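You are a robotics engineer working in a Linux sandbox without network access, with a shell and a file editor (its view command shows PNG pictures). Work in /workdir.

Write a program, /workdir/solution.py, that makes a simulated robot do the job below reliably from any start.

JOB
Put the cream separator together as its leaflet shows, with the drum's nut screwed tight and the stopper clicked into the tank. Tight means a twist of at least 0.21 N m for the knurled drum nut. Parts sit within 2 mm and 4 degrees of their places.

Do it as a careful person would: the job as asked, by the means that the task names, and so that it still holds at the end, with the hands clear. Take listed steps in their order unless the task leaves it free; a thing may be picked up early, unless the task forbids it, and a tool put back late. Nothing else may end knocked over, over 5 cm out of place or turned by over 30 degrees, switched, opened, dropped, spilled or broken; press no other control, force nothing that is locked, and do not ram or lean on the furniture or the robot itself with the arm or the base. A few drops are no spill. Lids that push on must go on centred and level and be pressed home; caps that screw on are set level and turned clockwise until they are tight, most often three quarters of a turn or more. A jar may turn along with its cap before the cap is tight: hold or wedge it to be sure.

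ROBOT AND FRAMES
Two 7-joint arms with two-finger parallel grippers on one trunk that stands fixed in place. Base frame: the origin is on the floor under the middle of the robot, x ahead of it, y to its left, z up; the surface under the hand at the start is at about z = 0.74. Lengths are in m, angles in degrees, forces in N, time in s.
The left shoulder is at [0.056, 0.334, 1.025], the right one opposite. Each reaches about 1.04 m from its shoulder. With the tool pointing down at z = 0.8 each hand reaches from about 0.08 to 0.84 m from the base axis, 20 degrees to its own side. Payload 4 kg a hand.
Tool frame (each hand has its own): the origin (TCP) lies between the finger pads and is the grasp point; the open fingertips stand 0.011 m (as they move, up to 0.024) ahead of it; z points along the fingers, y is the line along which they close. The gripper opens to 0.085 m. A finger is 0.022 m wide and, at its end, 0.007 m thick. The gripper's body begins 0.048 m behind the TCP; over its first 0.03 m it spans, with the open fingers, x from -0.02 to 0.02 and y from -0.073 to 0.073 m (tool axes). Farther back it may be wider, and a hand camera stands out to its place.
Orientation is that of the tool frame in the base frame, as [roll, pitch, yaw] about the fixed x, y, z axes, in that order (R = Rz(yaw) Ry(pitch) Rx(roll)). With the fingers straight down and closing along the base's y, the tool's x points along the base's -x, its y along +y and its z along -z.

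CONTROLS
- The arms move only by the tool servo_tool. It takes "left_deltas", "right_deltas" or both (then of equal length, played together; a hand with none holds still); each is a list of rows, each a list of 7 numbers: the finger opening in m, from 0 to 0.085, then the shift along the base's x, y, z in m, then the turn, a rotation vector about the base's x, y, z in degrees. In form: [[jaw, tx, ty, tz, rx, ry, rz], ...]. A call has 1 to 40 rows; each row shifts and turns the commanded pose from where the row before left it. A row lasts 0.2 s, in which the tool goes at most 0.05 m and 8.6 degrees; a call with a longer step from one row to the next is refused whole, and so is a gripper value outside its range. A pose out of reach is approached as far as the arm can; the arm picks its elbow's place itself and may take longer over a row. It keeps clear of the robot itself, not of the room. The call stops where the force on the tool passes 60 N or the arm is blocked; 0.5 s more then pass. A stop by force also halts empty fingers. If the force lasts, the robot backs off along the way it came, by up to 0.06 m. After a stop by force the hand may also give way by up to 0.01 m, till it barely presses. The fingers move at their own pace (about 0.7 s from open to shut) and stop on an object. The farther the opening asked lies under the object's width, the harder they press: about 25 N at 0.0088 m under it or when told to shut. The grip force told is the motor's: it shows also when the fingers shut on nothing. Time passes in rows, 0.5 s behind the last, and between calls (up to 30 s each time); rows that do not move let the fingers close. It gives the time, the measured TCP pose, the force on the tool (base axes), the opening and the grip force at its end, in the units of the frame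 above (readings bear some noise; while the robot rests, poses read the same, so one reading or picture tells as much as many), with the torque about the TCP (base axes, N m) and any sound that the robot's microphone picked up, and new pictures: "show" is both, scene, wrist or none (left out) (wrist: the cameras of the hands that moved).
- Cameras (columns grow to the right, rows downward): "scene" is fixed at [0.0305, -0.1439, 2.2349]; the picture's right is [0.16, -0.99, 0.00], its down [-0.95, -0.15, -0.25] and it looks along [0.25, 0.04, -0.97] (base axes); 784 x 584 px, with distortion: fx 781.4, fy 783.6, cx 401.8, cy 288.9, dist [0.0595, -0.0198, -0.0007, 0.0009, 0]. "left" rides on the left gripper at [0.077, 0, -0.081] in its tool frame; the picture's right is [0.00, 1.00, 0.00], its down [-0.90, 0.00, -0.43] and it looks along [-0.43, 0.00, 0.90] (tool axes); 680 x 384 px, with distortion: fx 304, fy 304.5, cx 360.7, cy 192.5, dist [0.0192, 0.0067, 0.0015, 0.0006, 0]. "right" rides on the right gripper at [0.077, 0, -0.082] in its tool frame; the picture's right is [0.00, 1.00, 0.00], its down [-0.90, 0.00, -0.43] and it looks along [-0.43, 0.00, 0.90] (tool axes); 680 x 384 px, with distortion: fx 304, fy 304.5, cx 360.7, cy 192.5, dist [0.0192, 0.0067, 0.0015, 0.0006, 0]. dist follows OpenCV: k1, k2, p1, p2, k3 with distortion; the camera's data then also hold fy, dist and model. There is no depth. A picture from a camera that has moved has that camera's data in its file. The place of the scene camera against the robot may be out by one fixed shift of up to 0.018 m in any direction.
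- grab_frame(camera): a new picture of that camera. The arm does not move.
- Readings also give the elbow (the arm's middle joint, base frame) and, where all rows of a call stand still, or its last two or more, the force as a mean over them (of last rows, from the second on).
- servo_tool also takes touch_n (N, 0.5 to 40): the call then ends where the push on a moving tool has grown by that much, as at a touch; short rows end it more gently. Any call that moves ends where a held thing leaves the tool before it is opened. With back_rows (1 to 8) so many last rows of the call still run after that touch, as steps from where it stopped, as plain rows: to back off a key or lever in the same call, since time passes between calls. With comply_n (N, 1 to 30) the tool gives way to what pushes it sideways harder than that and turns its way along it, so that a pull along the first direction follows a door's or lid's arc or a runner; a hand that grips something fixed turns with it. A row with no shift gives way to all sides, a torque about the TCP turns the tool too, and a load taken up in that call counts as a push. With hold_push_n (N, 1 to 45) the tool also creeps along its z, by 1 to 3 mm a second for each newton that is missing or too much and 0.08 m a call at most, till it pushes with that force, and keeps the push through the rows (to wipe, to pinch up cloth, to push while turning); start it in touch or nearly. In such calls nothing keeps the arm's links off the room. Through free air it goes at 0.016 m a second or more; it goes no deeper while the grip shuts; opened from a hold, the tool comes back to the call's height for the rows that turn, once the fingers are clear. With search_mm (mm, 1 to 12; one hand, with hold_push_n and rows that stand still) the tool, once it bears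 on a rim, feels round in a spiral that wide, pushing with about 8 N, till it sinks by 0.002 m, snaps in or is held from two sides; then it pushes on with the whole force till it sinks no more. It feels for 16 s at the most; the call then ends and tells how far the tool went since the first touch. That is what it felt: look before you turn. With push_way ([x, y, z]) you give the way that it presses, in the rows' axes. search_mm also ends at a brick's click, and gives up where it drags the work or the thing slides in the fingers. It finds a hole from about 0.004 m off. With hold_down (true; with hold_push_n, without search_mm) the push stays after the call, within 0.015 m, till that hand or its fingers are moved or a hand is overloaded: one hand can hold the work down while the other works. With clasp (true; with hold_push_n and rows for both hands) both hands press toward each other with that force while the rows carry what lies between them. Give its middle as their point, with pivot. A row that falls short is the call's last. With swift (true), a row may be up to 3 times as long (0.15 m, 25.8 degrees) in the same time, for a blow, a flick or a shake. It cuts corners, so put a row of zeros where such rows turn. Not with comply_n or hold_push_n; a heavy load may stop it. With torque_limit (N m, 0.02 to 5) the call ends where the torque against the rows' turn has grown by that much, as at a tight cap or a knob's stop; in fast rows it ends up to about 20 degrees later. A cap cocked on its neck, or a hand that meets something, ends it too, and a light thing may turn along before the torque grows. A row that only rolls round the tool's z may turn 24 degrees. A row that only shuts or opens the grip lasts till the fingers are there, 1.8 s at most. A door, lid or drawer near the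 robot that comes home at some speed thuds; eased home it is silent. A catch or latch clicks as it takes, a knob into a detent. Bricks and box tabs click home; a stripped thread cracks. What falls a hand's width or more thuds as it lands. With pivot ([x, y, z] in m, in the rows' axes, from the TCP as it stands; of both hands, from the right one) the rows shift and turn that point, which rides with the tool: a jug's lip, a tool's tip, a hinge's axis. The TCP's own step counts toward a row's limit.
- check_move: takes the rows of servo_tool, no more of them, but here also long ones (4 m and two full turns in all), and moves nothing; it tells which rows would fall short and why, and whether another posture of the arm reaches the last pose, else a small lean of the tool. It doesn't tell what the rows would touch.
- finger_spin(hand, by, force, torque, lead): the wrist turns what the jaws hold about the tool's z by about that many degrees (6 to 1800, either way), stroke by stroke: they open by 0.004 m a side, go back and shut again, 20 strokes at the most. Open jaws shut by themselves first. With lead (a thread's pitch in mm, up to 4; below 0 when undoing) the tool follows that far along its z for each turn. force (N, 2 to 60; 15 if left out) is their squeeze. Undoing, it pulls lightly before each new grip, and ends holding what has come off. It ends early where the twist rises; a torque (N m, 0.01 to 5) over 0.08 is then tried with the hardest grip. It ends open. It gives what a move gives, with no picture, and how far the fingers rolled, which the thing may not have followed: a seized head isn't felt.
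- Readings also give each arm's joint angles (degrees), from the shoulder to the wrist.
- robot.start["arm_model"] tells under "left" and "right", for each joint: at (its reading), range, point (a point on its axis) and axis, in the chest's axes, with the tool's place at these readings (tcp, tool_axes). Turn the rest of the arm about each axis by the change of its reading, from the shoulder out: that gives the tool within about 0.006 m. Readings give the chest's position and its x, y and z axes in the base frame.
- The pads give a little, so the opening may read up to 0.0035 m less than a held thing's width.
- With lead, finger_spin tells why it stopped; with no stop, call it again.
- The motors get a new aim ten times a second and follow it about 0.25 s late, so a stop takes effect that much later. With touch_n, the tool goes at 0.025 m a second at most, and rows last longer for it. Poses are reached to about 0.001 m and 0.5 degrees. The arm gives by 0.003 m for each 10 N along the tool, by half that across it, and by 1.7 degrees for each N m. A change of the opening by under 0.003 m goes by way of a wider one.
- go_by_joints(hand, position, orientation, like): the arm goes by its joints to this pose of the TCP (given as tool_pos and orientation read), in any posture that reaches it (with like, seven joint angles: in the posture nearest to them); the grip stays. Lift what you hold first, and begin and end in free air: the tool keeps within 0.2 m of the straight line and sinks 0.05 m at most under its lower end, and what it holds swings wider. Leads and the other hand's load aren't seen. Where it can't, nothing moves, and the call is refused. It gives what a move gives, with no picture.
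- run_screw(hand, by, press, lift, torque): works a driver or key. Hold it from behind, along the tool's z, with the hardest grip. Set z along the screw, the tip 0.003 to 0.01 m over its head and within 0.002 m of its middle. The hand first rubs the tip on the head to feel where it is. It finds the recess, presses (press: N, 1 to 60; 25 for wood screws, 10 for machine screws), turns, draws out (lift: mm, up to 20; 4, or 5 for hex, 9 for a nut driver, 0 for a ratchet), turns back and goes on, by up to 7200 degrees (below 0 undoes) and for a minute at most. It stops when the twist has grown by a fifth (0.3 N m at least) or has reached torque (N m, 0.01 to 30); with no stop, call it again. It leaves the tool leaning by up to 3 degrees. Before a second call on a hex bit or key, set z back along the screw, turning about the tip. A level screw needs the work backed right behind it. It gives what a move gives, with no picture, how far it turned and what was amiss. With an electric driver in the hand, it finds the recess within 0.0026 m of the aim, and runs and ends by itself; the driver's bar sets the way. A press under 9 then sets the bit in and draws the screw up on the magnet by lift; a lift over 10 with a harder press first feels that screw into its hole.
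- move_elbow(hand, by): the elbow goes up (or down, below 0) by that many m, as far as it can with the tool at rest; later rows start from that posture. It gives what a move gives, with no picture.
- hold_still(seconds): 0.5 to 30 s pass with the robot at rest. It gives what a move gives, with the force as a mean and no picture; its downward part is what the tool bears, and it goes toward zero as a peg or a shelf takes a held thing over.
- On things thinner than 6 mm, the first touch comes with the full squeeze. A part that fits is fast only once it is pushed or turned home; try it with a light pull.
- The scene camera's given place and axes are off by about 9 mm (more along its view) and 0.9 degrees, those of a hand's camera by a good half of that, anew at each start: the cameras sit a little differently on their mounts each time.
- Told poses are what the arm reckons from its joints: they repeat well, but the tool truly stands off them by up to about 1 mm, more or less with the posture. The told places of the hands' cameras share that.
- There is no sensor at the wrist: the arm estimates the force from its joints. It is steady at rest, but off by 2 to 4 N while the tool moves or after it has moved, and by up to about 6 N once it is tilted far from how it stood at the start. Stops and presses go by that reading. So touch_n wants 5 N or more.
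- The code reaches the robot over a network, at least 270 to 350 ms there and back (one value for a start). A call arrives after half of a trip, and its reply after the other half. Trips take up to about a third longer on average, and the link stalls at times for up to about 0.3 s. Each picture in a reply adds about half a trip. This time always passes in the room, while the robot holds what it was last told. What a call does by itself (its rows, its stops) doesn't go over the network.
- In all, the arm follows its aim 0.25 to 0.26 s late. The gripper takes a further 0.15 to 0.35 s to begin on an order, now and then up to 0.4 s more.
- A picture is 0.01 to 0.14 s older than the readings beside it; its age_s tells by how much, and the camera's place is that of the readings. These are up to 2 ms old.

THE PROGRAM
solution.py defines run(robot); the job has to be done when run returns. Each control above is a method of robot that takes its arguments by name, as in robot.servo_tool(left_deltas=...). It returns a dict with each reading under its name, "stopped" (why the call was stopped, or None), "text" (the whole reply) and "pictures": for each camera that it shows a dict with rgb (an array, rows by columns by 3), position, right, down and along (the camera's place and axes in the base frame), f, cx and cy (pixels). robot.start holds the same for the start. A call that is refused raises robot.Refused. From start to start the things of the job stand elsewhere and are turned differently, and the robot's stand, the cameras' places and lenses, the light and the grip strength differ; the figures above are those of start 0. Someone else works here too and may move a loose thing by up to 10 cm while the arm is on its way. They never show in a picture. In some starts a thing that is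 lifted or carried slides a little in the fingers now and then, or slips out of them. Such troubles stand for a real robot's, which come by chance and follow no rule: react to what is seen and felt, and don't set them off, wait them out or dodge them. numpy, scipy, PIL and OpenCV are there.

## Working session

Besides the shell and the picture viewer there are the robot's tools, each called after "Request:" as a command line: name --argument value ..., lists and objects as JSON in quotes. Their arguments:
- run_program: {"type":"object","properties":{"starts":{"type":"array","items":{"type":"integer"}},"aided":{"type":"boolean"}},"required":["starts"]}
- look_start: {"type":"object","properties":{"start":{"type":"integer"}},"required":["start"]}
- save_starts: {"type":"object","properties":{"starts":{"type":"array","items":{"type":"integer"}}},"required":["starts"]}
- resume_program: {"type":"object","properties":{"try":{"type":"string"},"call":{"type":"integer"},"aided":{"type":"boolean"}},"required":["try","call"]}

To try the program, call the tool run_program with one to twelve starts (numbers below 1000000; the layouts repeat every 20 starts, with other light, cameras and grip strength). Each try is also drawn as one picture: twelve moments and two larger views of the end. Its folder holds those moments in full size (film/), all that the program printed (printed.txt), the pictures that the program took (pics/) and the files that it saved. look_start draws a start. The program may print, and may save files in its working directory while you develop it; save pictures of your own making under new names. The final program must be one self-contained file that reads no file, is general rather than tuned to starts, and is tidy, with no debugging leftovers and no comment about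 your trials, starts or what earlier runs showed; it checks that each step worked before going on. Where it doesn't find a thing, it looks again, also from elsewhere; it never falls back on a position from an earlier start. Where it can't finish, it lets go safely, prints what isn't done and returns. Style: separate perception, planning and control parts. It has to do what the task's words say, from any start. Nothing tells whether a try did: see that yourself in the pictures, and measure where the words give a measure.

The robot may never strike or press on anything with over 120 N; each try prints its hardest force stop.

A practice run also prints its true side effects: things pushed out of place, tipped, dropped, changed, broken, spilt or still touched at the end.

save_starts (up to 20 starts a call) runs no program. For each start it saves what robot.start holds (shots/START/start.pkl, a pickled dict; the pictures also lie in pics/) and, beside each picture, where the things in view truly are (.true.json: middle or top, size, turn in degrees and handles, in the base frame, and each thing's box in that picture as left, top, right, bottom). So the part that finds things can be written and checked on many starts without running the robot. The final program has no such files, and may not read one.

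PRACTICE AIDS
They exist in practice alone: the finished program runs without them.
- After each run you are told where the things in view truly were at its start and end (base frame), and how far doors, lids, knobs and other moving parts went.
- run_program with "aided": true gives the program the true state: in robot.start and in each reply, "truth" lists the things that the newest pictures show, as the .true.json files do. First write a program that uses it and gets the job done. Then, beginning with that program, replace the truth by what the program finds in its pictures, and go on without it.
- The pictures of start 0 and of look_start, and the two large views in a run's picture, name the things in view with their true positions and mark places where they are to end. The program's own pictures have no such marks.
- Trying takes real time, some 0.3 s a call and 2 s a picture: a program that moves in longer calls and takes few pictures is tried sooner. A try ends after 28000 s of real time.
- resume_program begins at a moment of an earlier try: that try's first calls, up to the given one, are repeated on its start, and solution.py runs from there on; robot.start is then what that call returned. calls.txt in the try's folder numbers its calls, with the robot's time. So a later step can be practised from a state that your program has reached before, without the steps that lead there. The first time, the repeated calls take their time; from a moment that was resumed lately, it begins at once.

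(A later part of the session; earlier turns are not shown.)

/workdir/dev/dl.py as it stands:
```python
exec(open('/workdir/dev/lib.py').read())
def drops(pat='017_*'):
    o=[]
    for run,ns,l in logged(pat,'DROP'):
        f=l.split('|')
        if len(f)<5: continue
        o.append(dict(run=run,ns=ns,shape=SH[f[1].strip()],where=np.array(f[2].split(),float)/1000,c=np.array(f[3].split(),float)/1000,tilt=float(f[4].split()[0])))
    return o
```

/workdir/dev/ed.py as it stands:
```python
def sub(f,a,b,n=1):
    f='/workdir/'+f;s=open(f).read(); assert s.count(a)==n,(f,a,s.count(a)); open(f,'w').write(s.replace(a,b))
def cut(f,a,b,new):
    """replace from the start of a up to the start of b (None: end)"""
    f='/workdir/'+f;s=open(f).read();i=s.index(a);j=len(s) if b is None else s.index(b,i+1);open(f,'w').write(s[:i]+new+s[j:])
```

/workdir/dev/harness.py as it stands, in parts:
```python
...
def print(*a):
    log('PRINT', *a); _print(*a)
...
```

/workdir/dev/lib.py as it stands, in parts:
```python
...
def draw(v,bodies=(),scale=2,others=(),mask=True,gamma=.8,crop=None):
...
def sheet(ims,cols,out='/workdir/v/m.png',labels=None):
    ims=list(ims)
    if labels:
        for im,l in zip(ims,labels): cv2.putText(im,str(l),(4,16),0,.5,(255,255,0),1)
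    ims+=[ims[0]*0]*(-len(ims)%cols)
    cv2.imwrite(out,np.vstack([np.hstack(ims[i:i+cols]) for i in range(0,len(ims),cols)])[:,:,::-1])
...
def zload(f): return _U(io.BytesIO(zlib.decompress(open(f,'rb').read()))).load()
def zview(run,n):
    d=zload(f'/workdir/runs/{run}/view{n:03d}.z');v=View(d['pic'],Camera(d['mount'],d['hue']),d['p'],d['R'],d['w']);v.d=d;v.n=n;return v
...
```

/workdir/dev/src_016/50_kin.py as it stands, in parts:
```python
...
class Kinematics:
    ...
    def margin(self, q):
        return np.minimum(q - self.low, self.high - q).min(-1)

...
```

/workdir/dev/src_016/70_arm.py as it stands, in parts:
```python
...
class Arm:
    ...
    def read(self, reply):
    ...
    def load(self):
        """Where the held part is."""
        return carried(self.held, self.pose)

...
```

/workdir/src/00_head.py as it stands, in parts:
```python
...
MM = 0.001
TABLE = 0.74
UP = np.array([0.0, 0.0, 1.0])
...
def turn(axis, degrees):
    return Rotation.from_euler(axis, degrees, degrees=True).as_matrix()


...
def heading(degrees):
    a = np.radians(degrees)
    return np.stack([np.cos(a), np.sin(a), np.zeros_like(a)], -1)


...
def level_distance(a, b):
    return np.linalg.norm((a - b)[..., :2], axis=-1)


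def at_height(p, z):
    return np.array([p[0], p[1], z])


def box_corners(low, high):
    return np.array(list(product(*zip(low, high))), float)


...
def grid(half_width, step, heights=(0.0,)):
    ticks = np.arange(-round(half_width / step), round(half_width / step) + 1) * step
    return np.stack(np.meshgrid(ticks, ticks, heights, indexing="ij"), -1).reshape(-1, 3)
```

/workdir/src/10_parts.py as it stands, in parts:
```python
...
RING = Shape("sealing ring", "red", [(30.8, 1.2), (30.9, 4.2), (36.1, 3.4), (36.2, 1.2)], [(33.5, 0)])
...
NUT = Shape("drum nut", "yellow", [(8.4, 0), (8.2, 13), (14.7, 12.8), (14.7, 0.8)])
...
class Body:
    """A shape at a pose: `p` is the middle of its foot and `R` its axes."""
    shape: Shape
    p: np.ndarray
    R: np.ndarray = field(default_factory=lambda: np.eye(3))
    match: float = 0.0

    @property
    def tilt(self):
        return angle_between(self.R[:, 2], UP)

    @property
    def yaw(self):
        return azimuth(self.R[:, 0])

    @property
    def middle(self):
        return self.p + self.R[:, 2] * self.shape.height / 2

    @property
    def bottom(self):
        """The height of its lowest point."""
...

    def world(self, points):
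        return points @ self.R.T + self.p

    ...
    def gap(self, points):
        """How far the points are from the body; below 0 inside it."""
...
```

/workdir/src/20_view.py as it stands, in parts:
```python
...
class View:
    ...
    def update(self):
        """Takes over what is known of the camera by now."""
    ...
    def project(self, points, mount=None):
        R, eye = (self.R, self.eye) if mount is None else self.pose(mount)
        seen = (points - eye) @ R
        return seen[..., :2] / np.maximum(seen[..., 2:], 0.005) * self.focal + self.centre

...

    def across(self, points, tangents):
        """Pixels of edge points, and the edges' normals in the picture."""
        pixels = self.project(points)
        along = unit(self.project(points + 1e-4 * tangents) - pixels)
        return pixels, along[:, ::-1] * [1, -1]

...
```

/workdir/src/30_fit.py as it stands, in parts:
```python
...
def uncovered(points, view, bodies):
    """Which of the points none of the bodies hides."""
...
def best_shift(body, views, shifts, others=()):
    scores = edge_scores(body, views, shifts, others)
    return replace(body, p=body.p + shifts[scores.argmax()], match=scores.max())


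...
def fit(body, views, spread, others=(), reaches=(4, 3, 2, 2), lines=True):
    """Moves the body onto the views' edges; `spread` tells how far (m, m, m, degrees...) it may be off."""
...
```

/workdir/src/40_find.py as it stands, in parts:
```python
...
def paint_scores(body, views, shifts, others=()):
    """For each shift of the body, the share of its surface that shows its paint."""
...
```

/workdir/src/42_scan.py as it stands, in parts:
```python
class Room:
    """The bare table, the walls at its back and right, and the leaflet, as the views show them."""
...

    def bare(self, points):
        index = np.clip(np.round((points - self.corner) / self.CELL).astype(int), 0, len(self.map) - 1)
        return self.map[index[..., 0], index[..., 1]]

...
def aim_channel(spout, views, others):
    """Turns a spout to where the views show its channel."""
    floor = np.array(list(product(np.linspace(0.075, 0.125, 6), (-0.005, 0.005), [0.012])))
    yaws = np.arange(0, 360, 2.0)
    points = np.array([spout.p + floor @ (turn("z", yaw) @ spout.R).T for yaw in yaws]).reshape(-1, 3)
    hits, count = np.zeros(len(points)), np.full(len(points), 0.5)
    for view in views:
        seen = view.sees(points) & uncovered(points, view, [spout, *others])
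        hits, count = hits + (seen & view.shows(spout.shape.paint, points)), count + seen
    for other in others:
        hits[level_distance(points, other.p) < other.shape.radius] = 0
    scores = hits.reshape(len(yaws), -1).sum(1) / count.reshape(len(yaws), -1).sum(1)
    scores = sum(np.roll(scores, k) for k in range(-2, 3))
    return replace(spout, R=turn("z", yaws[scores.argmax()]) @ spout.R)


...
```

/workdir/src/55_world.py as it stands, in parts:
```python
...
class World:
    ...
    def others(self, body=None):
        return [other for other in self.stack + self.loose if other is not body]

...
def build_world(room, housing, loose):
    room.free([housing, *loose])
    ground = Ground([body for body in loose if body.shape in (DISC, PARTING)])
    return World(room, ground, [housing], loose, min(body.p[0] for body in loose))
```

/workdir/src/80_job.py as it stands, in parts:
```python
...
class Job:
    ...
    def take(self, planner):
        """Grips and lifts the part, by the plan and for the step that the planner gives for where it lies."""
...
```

View /workdir/v/m.png

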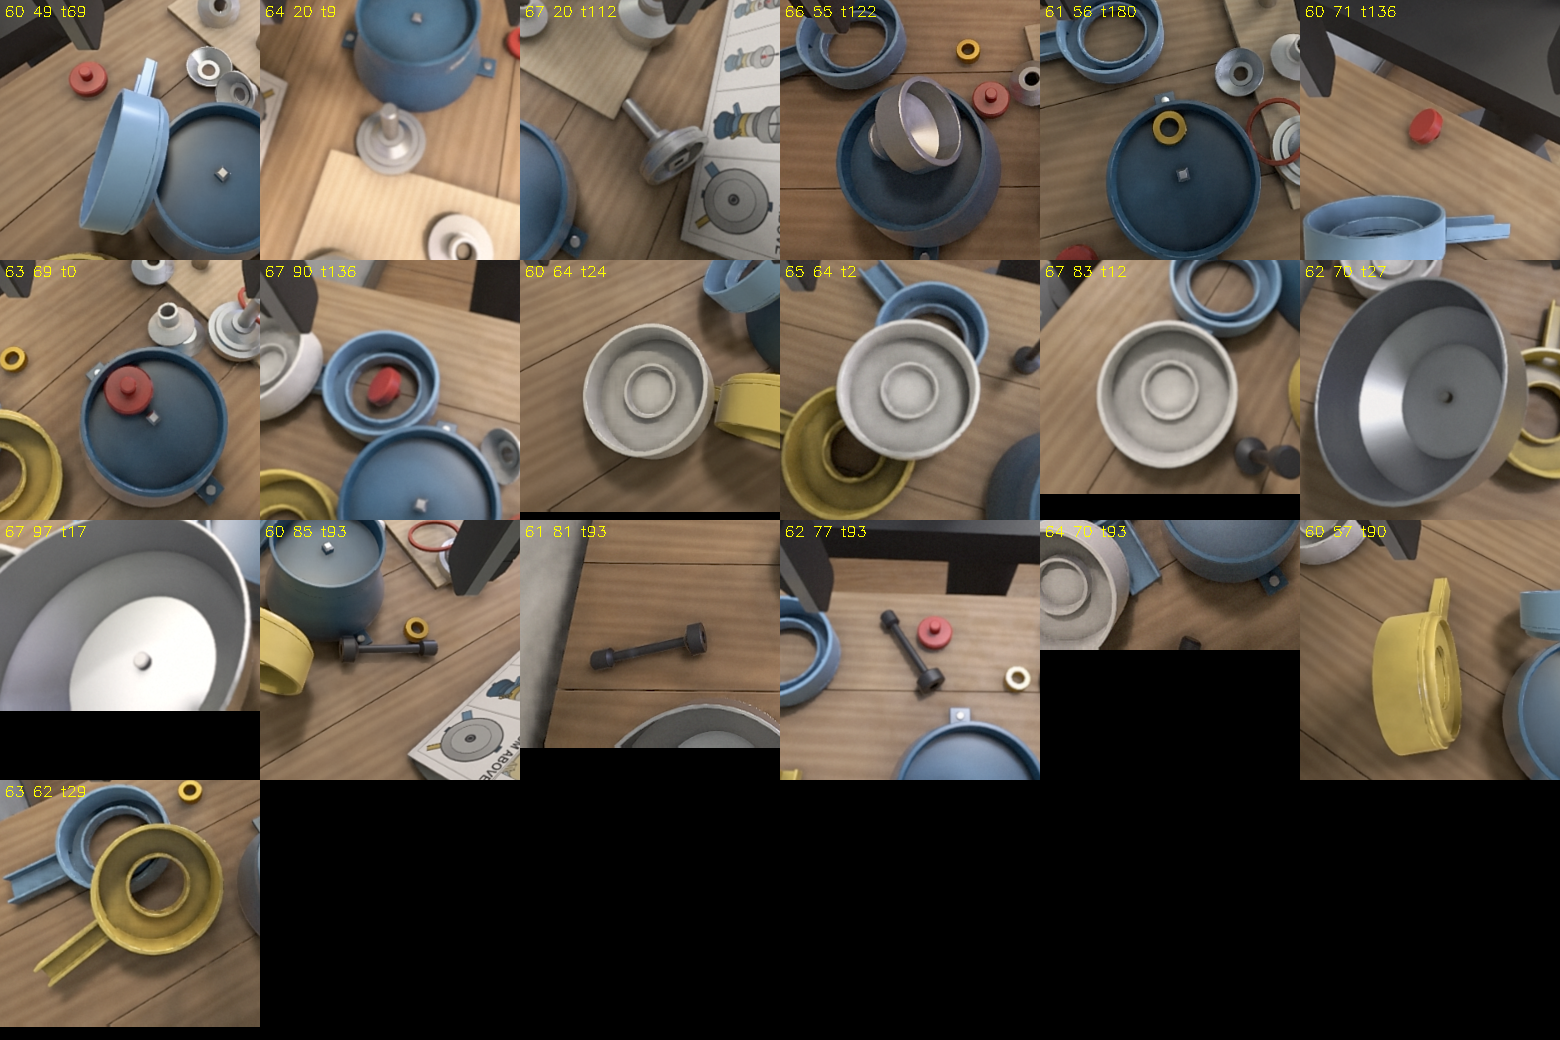

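```bash
cd /workdir; export OMP_NUM_THREADS=1 OPENBLAS_NUM_THREADS=1
cat > src/46_fallen.py <<'E'


def unexplained(view, paint, others):
    """For each pixel: 1 where it shows the paint, less where a known body accounts for that."""
    weights = view.paint[paint].astype(np.float32)
    for other in others:
        if other.shape.paint == paint or {other.shape.paint, paint} == {"grey", "black"}:
            for hull in other.hulls:
                pixels = cv2.convexHull(view.project(hull).astype(np.int32))
                cv2.fillConvexPoly(weights, pixels, 0.3)
    return weights * view.paint[paint]


def stray_places(shape, views, weights, world, points, count):
    """Those of the points, well apart, about which the views agree on unexplained paint."""
    votes, seen = np.ones(len(points)), np.zeros(len(points))
    for view, weight in zip(views, weights):
        size = int(1.6 * shape.span * view.focal[0] / np.linalg.norm(view.eye - points.mean(0)))
        spots = view.spots(points)
        free = view.free.take(spots)
        votes, seen = votes * np.where(free, cv2.blur(weight, (size, size)).take(spots), 1), seen + free
    votes = np.where(seen > 1, votes ** (1 / np.maximum(seen, 1)) * seen / (seen + 1), 0)
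    places = []
    while len(places) < count and votes.max() > 0.02:
        places.append(points[votes.argmax()])
        votes[level_distance(points, places[-1]) < 1.2 * shape.span] = 0
    return places


def poses_about(shape, middle, views, weights, others):
    """For each way that its axis may point, the pose near that middle that the views bear out best."""
    step = shape.span / 9
    shifts = grid(5 * step, step, np.arange(-7, 8) * step)
    found = []
    for i in range(100):
        R = turn("z", 137.5 * i) @ turn("y", np.degrees(np.arccos(1 - i / 49.5)))
        body = Body(shape, middle - R[:, 2] * shape.height / 2, R)
        above = shifts[shifts[:, 2] + body.bottom > TABLE - step]
        painted = np.zeros(len(above))
        for view, weight in zip(views, weights):
            points = body.skin
            painted += weight.take(view.spots(points[uncovered(points, view, [body])], above)).sum(1)
        if len(above):
            near = above[np.argsort(-painted)[:40], None] + grid(step / 3, step / 3, np.arange(-1, 2) * step / 3)
            found.append(best_shift(body, views, near.reshape(-1, 3), others))
    return found


def fit_fallen(body, views, others):
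    spread = (0.005, 0.005, 0.005, 10, 10, 10)
    body = fit(body, views, spread, others, reaches=(7, 5, 4, 3, 2), lines=False)
    if body.shape.lines.size:
        body = fit(aim_channel(body, views, others), views, spread, others)
    return body


def overlap(body, others):
    """How deep the body would be inside the others or the table."""
    points = body.world(body.shape.skin)
    return -min(body.bottom - TABLE, *(np.sort(other.gap(points))[8] for other in others))


def find_fallen(shape, views, world, others, centre, half_width):
    """A part in any pose within that square, or None."""
    weights = [unexplained(view, shape.paint, others) for view in views]
    points = grid(half_width, 0.006, np.arange(0.006, 0.13, 0.008)) + at_height(centre, TABLE)
    points = points[(world.room.gap(points) > 0) & (points[:, 0] > 0.15)]
    found = []
    for middle in stray_places(shape, views, weights, world, points, 3):
        rough = sorted(poses_about(shape, middle, views, weights, others), key=lambda body: -body.match)
        found += [fit_fallen(body, views, others) for body in rough[:12]]
    found = [body for body in found if overlap(body, others) < 0.004]
    return sorted(found, key=lambda b: -b.match - 0.4 * paint_scores(b, views, np.zeros((1, 3)), others)[0])
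E
cat > /tmp/e.py <<'E'
exec(open('/workdir/dev/ed.py').read())
sub('src/10_parts.py','''    def world(self, points):''','''    @property
    def hulls(self):
        """Sets of points whose convex hulls make up the body, with a small margin."""
        turned = (self.shape.section[:, None, :1] + 2 * MM) * heading(np.arange(0, 360, 15)) + self.shape.section[:, None, 1:] * UP
        return [self.world(points) for points in (turned.reshape(-1, 3), *(box_corners(*block) for block in self.shape.blocks))]

    def world(self, points):''')
sub('src/42_scan.py','(turn("z", yaw) @ spout.R).T','(spout.R @ turn("z", yaw)).T')
sub('src/42_scan.py','R=turn("z", yaws[scores.argmax()]) @ spout.R','R=spout.R @ turn("z", yaws[scores.argmax()])')
E
python /tmp/e.py
cat > dev/t30.py <<'E'
exec(open('/workdir/dev/dl.py').read())
D=[d for d in drops() if len(d['ns'])==6];D.sort(key=lambda d:d['shape'].name)
k,n=int(sys.argv[1]),int(sys.argv[2]);only=sys.argv[3:] 
W=zload('/workdir/runs/016_start40/state00.z')[0].world
class R_: gap=staticmethod(lambda p: np.minimum(1.0-p[...,0],p[...,1]+.62))
W.room=R_
for i,d in enumerate(D):
    if i%n!=k or (only and str(i) not in only): continue
    V=[zview(d['run'],x) for x in d['ns']];o=V[0].d['stack']+V[0].d['loose'];t=time.time()
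    F=find_fallen(d['shape'],V[:3],W,o,d['where'],.2)
    if not F: print(i,d['run'][-2:],d['ns'][0],d['shape'].name,'NONE');continue
    b=F[0];e=(b.middle-d['c']+(.0355*b.R[:,0] if b.shape.lines.size else 0))*1000
    ok=np.linalg.norm(e)<4 and (abs(b.tilt-d['tilt'])<6 or b.shape in(RING,NUT) and abs(180-b.tilt-d['tilt'])<6)
    print(i,d['run'][-2:],d['ns'][0],d['shape'].name,'t%.0f/%.0f'%(b.tilt,d['tilt']),e,'m%.2f'%b.match,'%.0fs'%(time.time()-t),'' if ok else 'BAD',flush=True)
E
(python dev/t30.py 0 2 > /tmp/a.txt 2>&1 &  python dev/t30.py 1 2 > /tmp/b.txt 2>&1; wait); sort -n /tmp/a.txt /tmp/b.txt
```

```text
0 60 49 blue spout t69/69 [ 0.7 -0.1  1.2] m0.73 13s 
1 63 55 blue spout t1/0 [ 0.1  0.2 -0.2] m0.87 15s 
2 67 69 blue spout t0/0 [1.4 0.6 0.5] m0.88 17s 
3 60 27 cone disc t67/32 [-163.  -166.4   -3.9] m0.30 7s BAD
4 60 34 cone disc t52/49 [-201.4 -157.9   -4.5] m0.35 9s BAD
5 61 34 cone disc t123/32 [-155.3  -80.1  -12.4] m0.37 8s BAD
6 61 41 cone disc t68/0 [174.8 -96.8 120.1] m0.47 9s BAD
7 61 48 cone disc t58/157 [243.1  61.8  13.2] m0.47 8s BAD
8 62 28 cone disc t50/0 [-190.2  161.4   53.4] m0.47 9s BAD
9 62 35 cone disc t48/32 [-175.  -117.2   49. ] m0.33 9s BAD
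10 62 42 cone disc t69/33 [ 250.  -160.9   64.7] m0.43 9s BAD
11 63 27 cone disc t56/32 [-180.7 -195.9   46.7] m0.33 8s BAD
12 63 34 cone disc t67/0 [-135.3  -20.5   11.6] m0.36 8s BAD
13 63 41 cone disc t94/0 [202.2  14.6  98.4] m0.47 8s BAD
14 64 34 cone disc t65/0 [-174.7 -199.6    9.3] m0.29 8s BAD
15 64 43 cone disc t47/0 [-216.1  101.9   73.6] m0.52 9s BAD
16 65 27 cone disc t46/0 [-214.8 -136.9   92.6] m0.43 8s BAD
17 65 34 cone disc t50/0 [-191.6 -118.8  117.9] m0.45 8s BAD
18 65 41 cone disc t178/180 [-0.4 -0.6  3. ] m0.79 8s 
19 66 27 cone disc t69/37 [-169.1   53.5   15.5] m0.36 9s BAD
20 66 34 cone disc t46/14 [-175.3 -145.9   95.2] m0.47 9s BAD
21 66 41 cone disc t42/61 [221.5  96.1  83.3] m0.50 9s BAD
22 67 34 cone disc t139/61 [-199.4  -81.    65.1] m0.40 9s BAD
23 67 41 cone disc t45/17 [-184.8 -115.8  103.2] m0.43 9s BAD
24 67 48 cone disc t70/0 [-176.4  -95.2   69.8] m0.34 9s BAD
25 61 20 drum base t93/0 [ 199.  -118.6   15.8] m0.47 13s BAD
26 64 20 drum base t117/9 [193.9   3.9  -8.8] m0.50 13s BAD
27 67 20 drum base t103/112 [106.7 142.7  27.3] m0.46 13s BAD
28 65 48 drum hood t32/0 [115.6  22.9  55.1] m0.39 11s BAD
29 66 55 drum hood t122/122 [ 1.2 -0.4  1.1] m0.63 12s 
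30 67 62 drum hood t94/0 [131.2  73.9  51.3] m0.42 14s BAD
31 61 56 drum nut t11/180 [-1.1  0.6  0.8] m0.81 8s BAD
32 65 55 drum nut t9/0 [-0.8  0.1  1.2] m0.85 9s BAD
33 60 71 float t136/136 [ 0.1 -0.5  0.3] m0.82 11s 
34 62 63 float t5/0 [-0.9  0.4 -0.1] m0.72 9s 
35 63 69 float t2/0 [-0.4  0.3 -2.1] m0.79 8s 
36 64 63 float t7/0 [-0.9  1.1 -1.4] m0.75 9s BAD
37 66 76 float t3/0 [-1.6 -0.8 -2.4] m0.70 9s 
38 67 90 float t135/136 [ 0.5 -0.4  1. ] m0.69 9s 
39 60 64 float chamber t24/24 [0.8 0.1 0.4] m0.87 14s 
40 61 67 float chamber t0/0 [-0.2 -0.2  1.3] m0.85 13s 
41 62 56 float chamber t0/0 [0.4 0.3 0.9] m0.82 14s 
42 65 64 float chamber t2/2 [0.3 0.5 1.3] m0.79 13s 
43 66 69 float chamber t1/0 [-0.4 -1.   0.7] m0.87 12s 
44 67 83 float chamber t12/12 [0.8 0.6 0.3] m0.79 13s 
45 60 78 milk tank t0/0 [ 0.7 -0.3  0.3] m0.86 12s 
46 61 74 milk tank t0/0 [-0.9 -0.8  0. ] m0.90 11s 
47 62 70 milk tank t26/27 [ 0.4  0.5 -0.1] m0.81 12s 
48 67 97 milk tank t75/17 [225.1 273.   -0.7] m0.41 8s BAD
49 60 42 parting disc t48/120 [-185.2  -13.2   91.1] m0.31 8s BAD
50 63 48 parting disc t90/15 [159.4 190.6  89.9] m0.39 7s BAD
51 64 50 parting disc t0/0 [-0.5 -0.2  0.5] m0.82 6s 
52 66 48 parting disc t75/36 [215.4  -0.5  49. ] m0.40 8s BAD
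53 67 55 parting disc t160/120 [263.3  32.4  34.5] m0.52 8s BAD
54 60 20 sealing ring t17/18 [ 0.4 -0.6 -0.4] m0.85 7s 
55 61 27 sealing ring t41/138 [-0.3  0.5  0.5] m0.82 7s 
56 62 21 sealing ring t22/23 [ 0.2  0.4 -0.2] m0.88 7s 
57 63 20 sealing ring t27/29 [ 0.3  0.2 -1.5] m0.85 7s 
58 64 27 sealing ring t12/19 [  1.8   1.3 -13.8] m0.78 8s BAD
59 65 20 sealing ring t1/0 [-0.7 -0.7  0. ] m0.89 8s 
60 66 20 sealing ring t67/70 [ 1.7  0.6 -2.6] m0.69 9s 
61 67 27 sealing ring t9/10 [1.6 0.4 0.1] m0.84 8s 
62 60 85 stopper t136/93 [172.7 -64.7  76.6] m0.34 11s BAD
63 61 81 stopper t85/93 [186.8 147.9  36.9] m0.60 15s BAD
64 62 77 stopper t58/93 [-113.6   23.9   67.1] m0.30 14s BAD
65 63 76 stopper t65/0 [-152.8 -214.3  -21.5] m0.46 14s BAD
66 64 70 stopper t59/93 [-330.5  -28.8   67.8] m0.50 15s BAD
67 65 71 stopper t44/0 [-221.1  -85.3   90.2] m0.40 14s BAD
68 66 83 stopper t22/0 [ -8.5 239.7  66.5] m0.45 14s BAD
69 60 57 yellow spout t90/90 [ 0.4 -0.1  0.6] m0.70 16s 
70 62 49 yellow spout t0/0 [-0.1  0.4  1.2] m0.88 17s 
71 63 62 yellow spout t28/29 [-0.3  0.9 -1.1] m0.83 16s 
72 66 62 yellow spout t1/0 [ 0.1 -0.7  1.1] m0.89 16s 
73 67 76 yellow spout t0/0 [-0.  -0.4  1.7] m0.85 16s 
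```

```bash
cd /workdir; export OMP_NUM_THREADS=1 OPENBLAS_NUM_THREADS=1
cat > /tmp/t.py <<'E'
exec(open('/workdir/dev/dl.py').read())
ims=[]
for s in range(60,68):
    run=f'017_start{s}';V=[];n=1
    while True:
        v=zview(run,n)
        if v.d['loose']: break
        V.append(v);n+=1
    last={x.d['side']:x.camera for x in V}
    for x in V: x.camera=last[x.d['side']];x.update()
    room=Room(V);W=build_world(room,v.d['stack'][0],v.d['loose'])
    pickle.dump(room.__dict__,open(f'/workdir/v/room{s}.pkl','wb'))
    im=np.repeat(room.map[::-1,::-1,None],3,2).astype('uint8')*200
    cells=grid(.65,.005)+[.65,0,TABLE+.001];im[(room.gap(cells)<0).reshape(room.map.shape)[::-1,::-1],0]=255
    ims.append(im)
sheet(ims,4)
E
python /tmp/t.py
```

```text
(no output)
```

View /workdir/v/m.png

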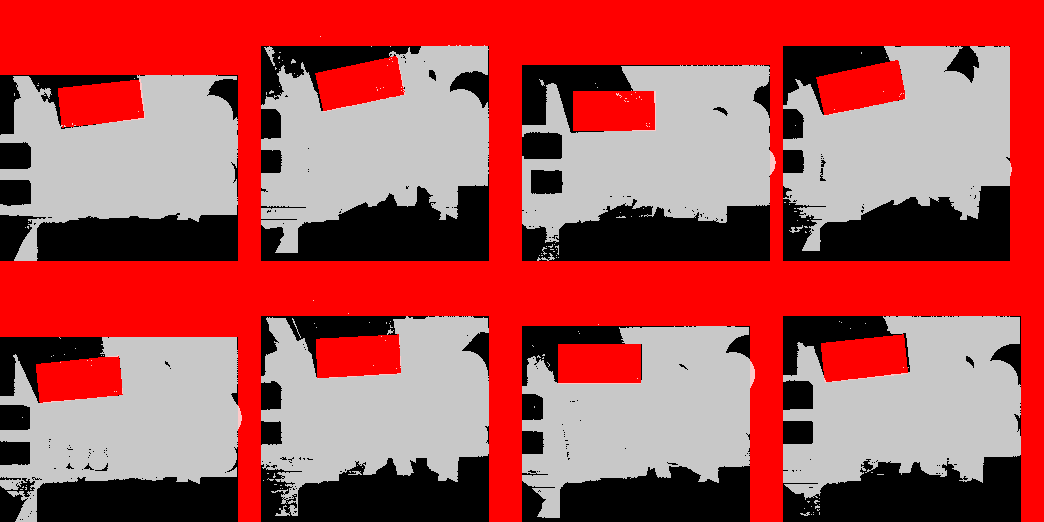

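```bash
cd /workdir; export OMP_NUM_THREADS=1 OPENBLAS_NUM_THREADS=1
cat > /tmp/e.py <<'E'
exec(open('/workdir/dev/ed.py').read())
cut('src/46_fallen.py','def unexplained','def stray_places','''def unexplained(view, paint, world, others):
    """For each pixel: 1 where it shows the paint against the table, less where a known body accounts for that."""
    weights = np.ones(view.size[::-1], np.float32)
    alike = [other for other in others if {other.shape.paint, paint} in ({paint}, {"grey", "black"})]
    for weight, hull in [*((0.3, hull) for other in alike for hull in other.hulls), (0, world.room.leaflet_face)]:
        cv2.fillConvexPoly(weights, cv2.convexHull(view.project(hull).clip(-9999, 9999).astype(np.int32)), weight)
    behind = view.on_table()
    table = world.room.bare(behind) & (behind[..., 0] > world.front - 0.06)
    return weights * view.paint[paint] * (table if paint in ("grey", "black") else 1)


''')
sub('src/46_fallen.py','unexplained(view, shape.paint, others)','unexplained(view, shape.paint, world, others)')
sub('src/46_fallen.py','(points[:, 0] > 0.15)','(points[:, 0] > world.front - 0.1)')
sub('src/20_view.py','''    def across(self''','''    def on_table(self):
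        """Where each pixel's ray meets the table's plane."""
        pixels = np.dstack(np.meshgrid(*map(np.arange, self.size)))
        rays = np.dstack([(pixels - self.centre) / self.focal, np.ones(self.size[::-1])]) @ self.R.T
        return self.eye + rays * (TABLE - self.eye[2]) / np.minimum(rays[..., 2:], -0.01)

    def across(self''')
sub('src/42_scan.py','''    def bare(self, points):''','''    @property
    def leaflet_face(self):
        slant = turn("y", 90 - self.LEAFLET_SLOPE)
        half, length = self.LEAFLET_WIDTH / 2 + 0.01, self.LEAFLET_HEIGHT / slant[2, 2]
        return self.leaflet_p + box_corners((-0.01, -half, 0), (0, half, length)) @ (self.leaflet_R @ slant).T

    def bare(self, points):''')
sub('dev/t30.py','''    F=find''','''    W.room=Room.__new__(Room);W.room.__dict__.update(pickle.load(open(f'/workdir/v/room{d["run"][-2:]}.pkl','rb')));W.front=min(b.p[0] for b in zview(d['run'],20).d['loose'])
    F=find''')
E
python /tmp/e.py
L="$(seq 3 30) $(seq 48 53) $(seq 62 68)"
(python dev/t30.py 0 2 $L > /tmp/a.txt 2>&1 &  python dev/t30.py 1 2 $L > /tmp/b.txt 2>&1; wait); sort -n /tmp/a.txt /tmp/b.txt
```

```text
3 60 27 cone disc t31/32 [ 0.4 -0.6  1. ] m0.83 6s 
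4 60 34 cone disc t0/49 [-80.7 220.1   0.2] m0.84 7s BAD
5 61 34 cone disc t32/32 [-0.2  0.   1.3] m0.80 7s 
6 61 41 cone disc t1/0 [-1.1 -0.1  0.7] m0.83 8s 
7 61 48 cone disc t159/157 [-0.6  0.3  3. ] m0.75 6s 
8 62 28 cone disc t1/0 [0.2 0.9 1.1] m0.89 9s 
9 62 35 cone disc t1/32 [  56.3 -102.3    2.5] m0.78 6s BAD
10 62 42 cone disc t32/33 [-0.4  0.4  0.4] m0.83 9s 
11 63 27 cone disc t31/32 [ 0.6  0.7 -0.5] m0.77 8s 
12 63 34 cone disc t1/0 [ 0.2  0.4 -0.9] m0.86 7s 
13 63 41 cone disc t1/0 [ 0.5  0.2 -0.8] m0.89 7s 
14 64 34 cone disc t0/0 [-0.5 -1.   1.1] m0.83 7s 
15 64 43 cone disc t0/0 [-1.  -0.1  1.2] m0.89 8s 
16 65 27 cone disc t0/0 [-0.7 -0.5  0.2] m0.86 7s 
17 65 34 cone disc t1/0 [ 0.2 -0.4  1.4] m0.88 7s 
18 65 41 cone disc t178/180 [-0.4 -0.6  3. ] m0.79 8s 
19 66 27 cone disc t36/37 [ 1.3 -1.2  0.2] m0.79 7s 
20 66 34 cone disc t38/14 [-58.3 144.3  16.3] m0.86 6s BAD
21 66 41 cone disc t36/61 [-99.9  47.8  -6.4] m0.87 7s BAD
22 67 34 cone disc t1/61 [18.6 21.4 -3.1] m0.67 7s BAD
23 67 41 cone disc t3/17 [43.  60.2 17.1] m0.79 7s BAD
24 67 48 cone disc t0/0 [ 1.6 -0.3  0.7] m0.80 8s 
25 61 20 drum base t0/0 [-0.9 -0.3  1.3] m0.84 10s 
26 64 20 drum base t9/9 [-1.4  0.1  0.9] m0.71 10s 
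27 67 20 drum base t107/112 [-0.2 -5.1 15.2] m0.47 9s BAD
28 65 48 drum hood t0/0 [-0.1 -0.2  1. ] m0.83 9s 
29 66 55 drum hood t122/122 [ 1.2 -0.4  1.1] m0.63 7s 
30 67 62 drum hood t0/0 [1.6 0.1 0.8] m0.79 9s 
48 67 97 milk tank t79/17 [12.  25.5 11.7] m0.34 9s BAD
49 60 42 parting disc t122/120 [-0.1 -0.4  0.6] m0.74 8s 
50 63 48 parting disc t15/15 [-0.1  0.5 -0.4] m0.81 4s 
51 64 50 parting disc t0/0 [-0.5 -0.2  0.5] m0.82 4s 
52 66 48 parting disc t35/36 [ 0.7 -0.1 -0.3] m0.83 5s 
53 67 55 parting disc t122/120 [1.4 0.3 0.9] m0.74 5s 
62 60 85 stopper t16/93 [-18.3 -55.9  80.3] m0.48 7s BAD
63 61 81 stopper t94/93 [-0.3  1.2  1.6] m0.80 8s 
64 62 77 stopper t105/93 [-1.9 -0.4  8.1] m0.52 11s BAD
65 63 76 stopper t159/0 [-45.9 123.9  40.9] m0.39 8s BAD
66 64 70 stopper t93/93 [-0.1 -0.3  2. ] m0.54 11s 
67 65 71 stopper t73/0 [-144.2   11.7  -19.4] m0.37 8s BAD
68 66 83 stopper t0/0 [-0.6 -0.8  0. ] m0.85 13s 
```

```bash
cd /workdir; export OMP_NUM_THREADS=1 OPENBLAS_NUM_THREADS=1
cat > dev/t31.py <<'E'
exec(open('/workdir/dev/dl.py').read())
D=[d for d in drops() if len(d['ns'])==6];D.sort(key=lambda d:d['shape'].name)
W=zload('/workdir/runs/016_start40/state00.z')[0].world;ims=[]
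for i in map(int,sys.argv[1:]):
    d=D[i];V=[zview(d['run'],x) for x in d['ns'][:3]];o=V[0].d['stack']+V[0].d['loose']
    W.room=Room.__new__(Room);W.room.__dict__.update(pickle.load(open(f'/workdir/v/room{d["run"][-2:]}.pkl','rb')));W.front=min(b.p[0] for b in zview(d['run'],20).d['loose'])
    for v in V:
        w=unexplained(v,d['shape'].paint,W,o);ims.append(draw(v,(),1,crop=(d['c'],125)))
        v.rgb=np.dstack([w*255,w*255,v.paint[d['shape'].paint]*255]).astype('uint8');ims.append(draw(v,(),1,crop=(d['c'],125),gamma=1))
sheet(ims,6)
E
python dev/t31.py 27 48 62 64 65 67
```

```text
(no output)
```

View /workdir/v/m.png

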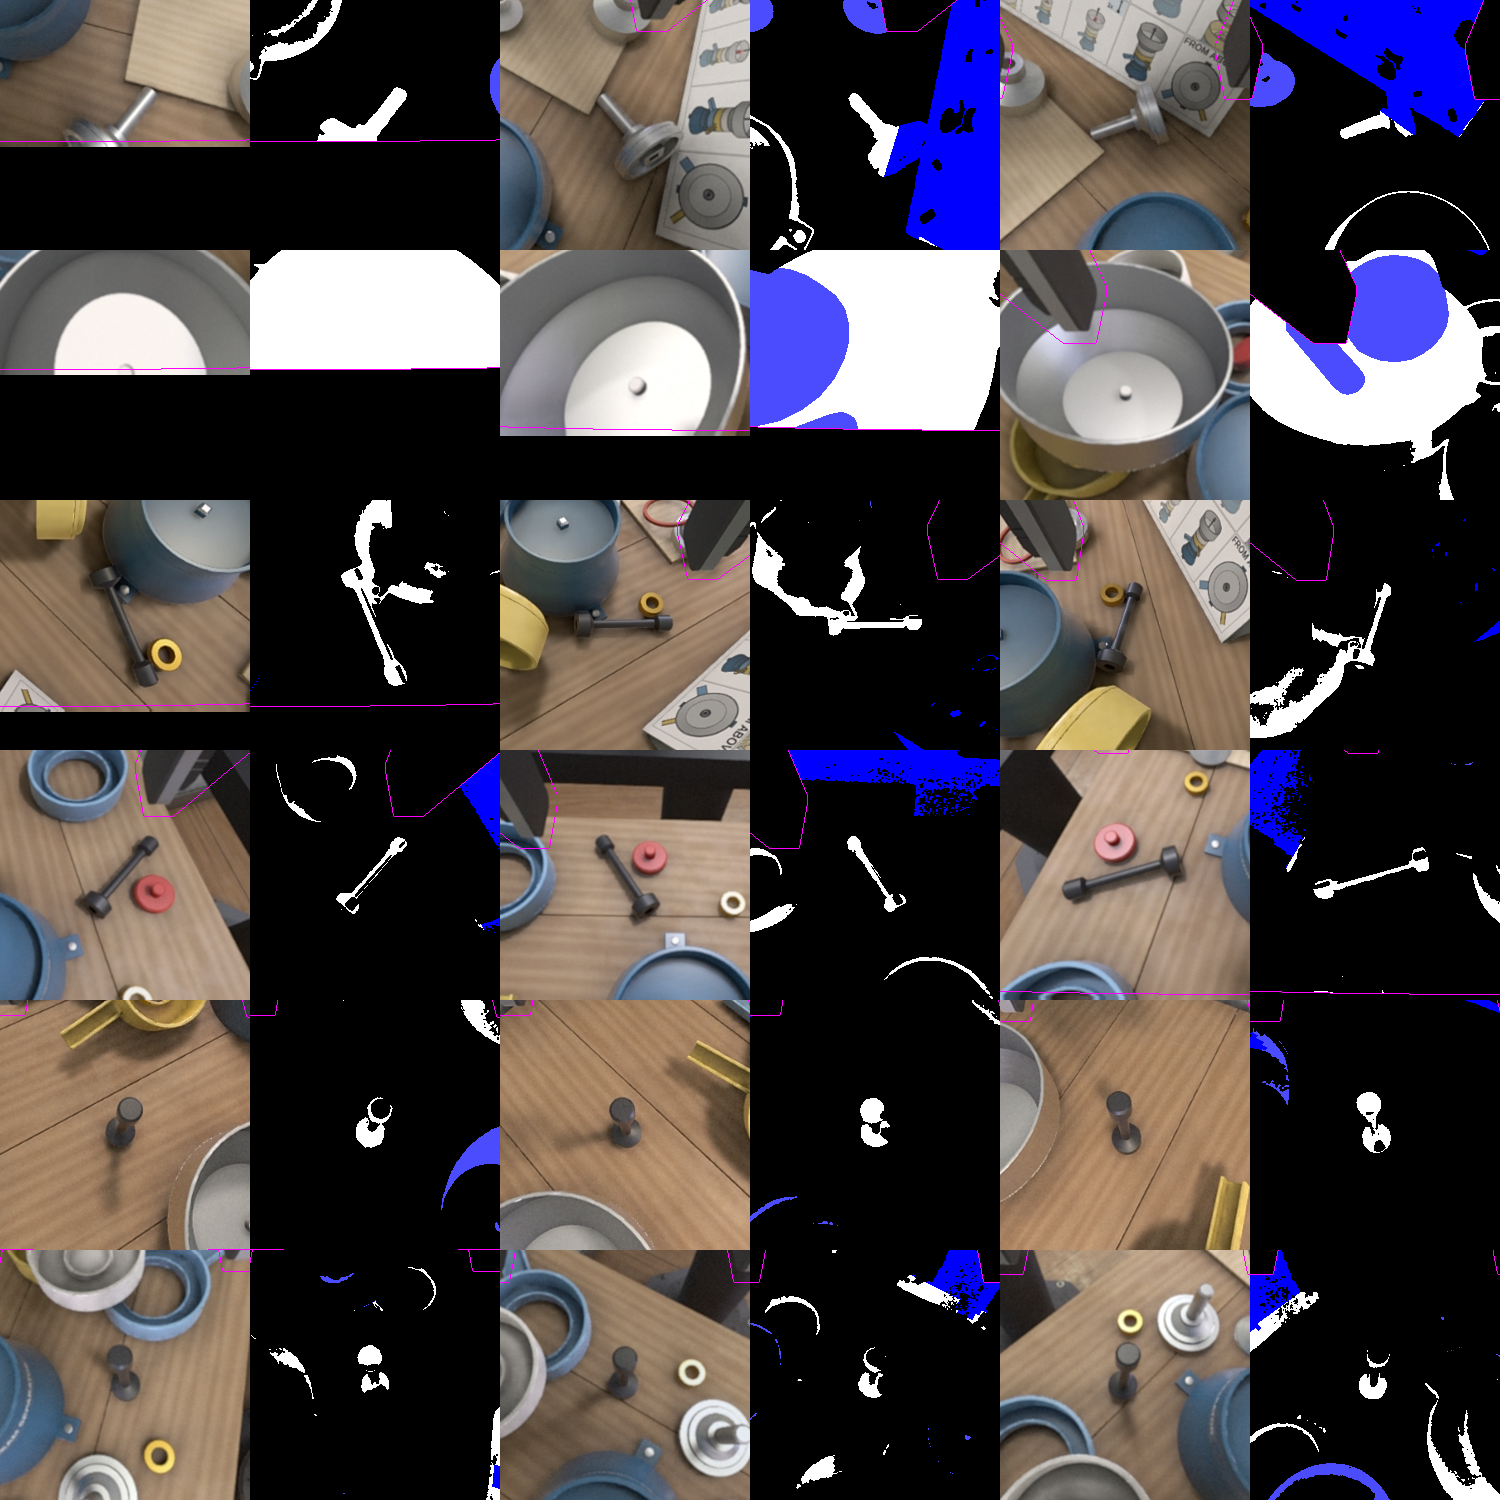

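```bash
cd /workdir; export OMP_NUM_THREADS=1 OPENBLAS_NUM_THREADS=1
cat > src/46_fallen.py <<'E'


def unexplained(view, paint, world, others):
    """For each pixel: 1 where it shows the paint against the table, less where something known may account for that."""
    weights = np.ones(view.size[::-1], np.float32)
    covers = [(0.25 if other.shape.paint in (paint, "grey") else 0.5, hull) for other in others for hull in other.hulls]
    if paint in ("grey", "black"):
        behind = view.on_table()
        weights *= world.room.bare(behind) & (behind[..., 0] > world.front - 0.05)
        covers.append((0.0, world.room.leaflet_face))
    for weight, hull in sorted(covers, key=lambda cover: -cover[0]):
        cv2.fillConvexPoly(weights, cv2.convexHull(view.project(hull).clip(-9999, 9999).astype(np.int32)), weight)
    return weights * view.paint[paint]


def blurred(weights, view, size, place):
    """The weights averaged over what looks that large at the place."""
    pixels = 1 + int(size * view.focal[0] / np.linalg.norm(view.eye - place))
    return cv2.blur(weights, (pixels, pixels))


def stray_places(shape, views, weights, points):
    """Those of the points, well apart, about which the views agree on unexplained paint; the likeliest first."""
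    votes, seen = np.ones(len(points)), np.zeros(len(points))
    for view, weight in zip(views, weights):
        spots = view.spots(points)
        free = view.free.take(spots)
        votes *= np.where(free, blurred(weight ** 2, view, 1.2 * shape.span, points.mean(0)).take(spots), 1)
        seen += free
    votes = np.where(seen > 1, votes ** (1 / np.maximum(seen, 1)) * seen / (seen + 1), 0)
    while votes.max() > 0.01:
        place = points[votes.argmax()]
        votes[level_distance(points, place) < 1.2 * shape.span] = 0
        yield place


def poses_about(shape, middle, views, weights, others):
    """For each way that its axis may point, the pose near that middle that the views bear out best."""
    step = shape.span / 8
    coarse, fine = grid(7 * step, step, np.arange(-7, 8) * step), grid(step / 3, step / 3, np.arange(-1, 2) * step / 3)
    weights = [blurred(np.maximum(weight, 0.25 * view.paint[shape.paint]), view, step, middle)
               for view, weight in zip(views, weights)]
    for i in range(160):
        R = turn("z", 137.5 * i) @ turn("y", np.degrees(np.arccos(1 - i / 79.5)))
        body = Body(shape, middle - R[:, 2] * shape.height / 2, R)
        shifts, points = coarse[coarse[:, 2] + body.bottom > TABLE - step], body.skin
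        painted, count = np.zeros(len(shifts)), np.full(len(shifts), 10.0)
        for view, weight in zip(views, weights):
            spots = view.spots(points[uncovered(points, view, [body])], shifts)
            painted, count = painted + weight.take(spots).sum(1), count + view.free.take(spots).sum(1)
        if len(shifts):
            yield best_shift(body, views, (shifts[np.argsort(-painted / count)[:30], None] + fine).reshape(-1, 3), others)


def fit_fallen(body, views, others):
    spread = (0.005, 0.005, 0.005, 10, 10, 10)
    body = fit(body, views, spread, others, reaches=(8, 6, 4, 3, 2), lines=False)
    return fit(aim_channel(body, views, others) if body.shape.lines.size else body, views, spread, others)


def has_room(body, others):
    """Whether the body could be there, and isn't one of the others."""
    points = body.world(body.shape.skin)
    return body.bottom > TABLE - 0.004 and all(
        np.quantile(other.gap(points), 0.02) > -0.004 and np.linalg.norm(other.p - body.p) > 0.0025 for other in others)


def find_fallen(shape, views, world, others, centre, half_width):
    """A part in any pose within that square, or None."""
    weights = [unexplained(view, shape.paint, world, others) for view in views]
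    points = grid(half_width, 0.006, np.arange(0.006, 0.16, 0.008)) + at_height(centre, TABLE)
    points = points[(world.room.gap(points) > 0) & (points[:, 0] > world.front - 0.1)]
    found = []
    for middle in islice(stray_places(shape, views, weights, points), 4):
        rough = sorted(poses_about(shape, middle, views, weights, others), key=lambda body: -body.match)
        rough = islice((body for body in rough if all(np.linalg.norm(other.p - body.p) > 0.006 for other in others)), 16)
        found += [body for body in (fit_fallen(body, views, others) for body in rough) if has_room(body, others)]
        if any(body.match > 0.7 for body in found):
            break
    return sorted(found, key=lambda b: -b.match - 0.4 * paint_scores(b, views, np.zeros((1, 3)), others)[0])
E
(python dev/t30.py 0 2 > /tmp/a.txt 2>&1 &  python dev/t30.py 1 2 > /tmp/b.txt 2>&1; wait); sort -n /tmp/a.txt /tmp/b.txt | awk '/BAD|NONE|Error|m0\.[0-6]/ || NR%8==0'
```

```text
7 61 48 cone disc t159/157 [-0.6  0.3  3.1] m0.75 5s 
15 64 43 cone disc t0/0 [-1.  -0.1  1.1] m0.90 5s 
17 65 34 cone disc t56/0 [-140.4 -263.    79.3] m0.47 20s BAD
22 67 34 cone disc t58/61 [1.6 0.3 1.2] m0.69 18s 
23 67 41 cone disc t16/17 [ 1.6 -0.2  0.7] m0.77 4s 
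27 67 20 drum base t112/112 [ 1.5  0.9 -0.1] m0.68 19s 
29 66 55 drum hood t122/122 [ 1.2 -0.4  1.1] m0.62 18s 
31 61 56 drum nut t10/180 [-1.   0.5  0.7] m0.82 4s BAD
34 62 63 float t6/0 [-0.9  0.4 -0.3] m0.72 3s BAD
38 67 90 float t135/136 [ 0.4 -0.4  1. ] m0.69 19s 
39 60 64 float chamber t24/24 [0.8 0.1 0.3] m0.87 5s 
47 62 70 milk tank t26/27 [ 0.5  0.6 -0.1] m0.81 6s 
55 61 27 sealing ring t42/138 [-0.2  0.4  1. ] m0.82 4s 
63 61 81 stopper t94/93 [-0.4  1.4  1.9] m0.80 6s 
69 60 57 yellow spout t90/90 [0.4 0.1 1. ] m0.69 18s 
71 63 62 yellow spout t28/29 [-0.3  0.9 -1.1] m0.83 5s 
```

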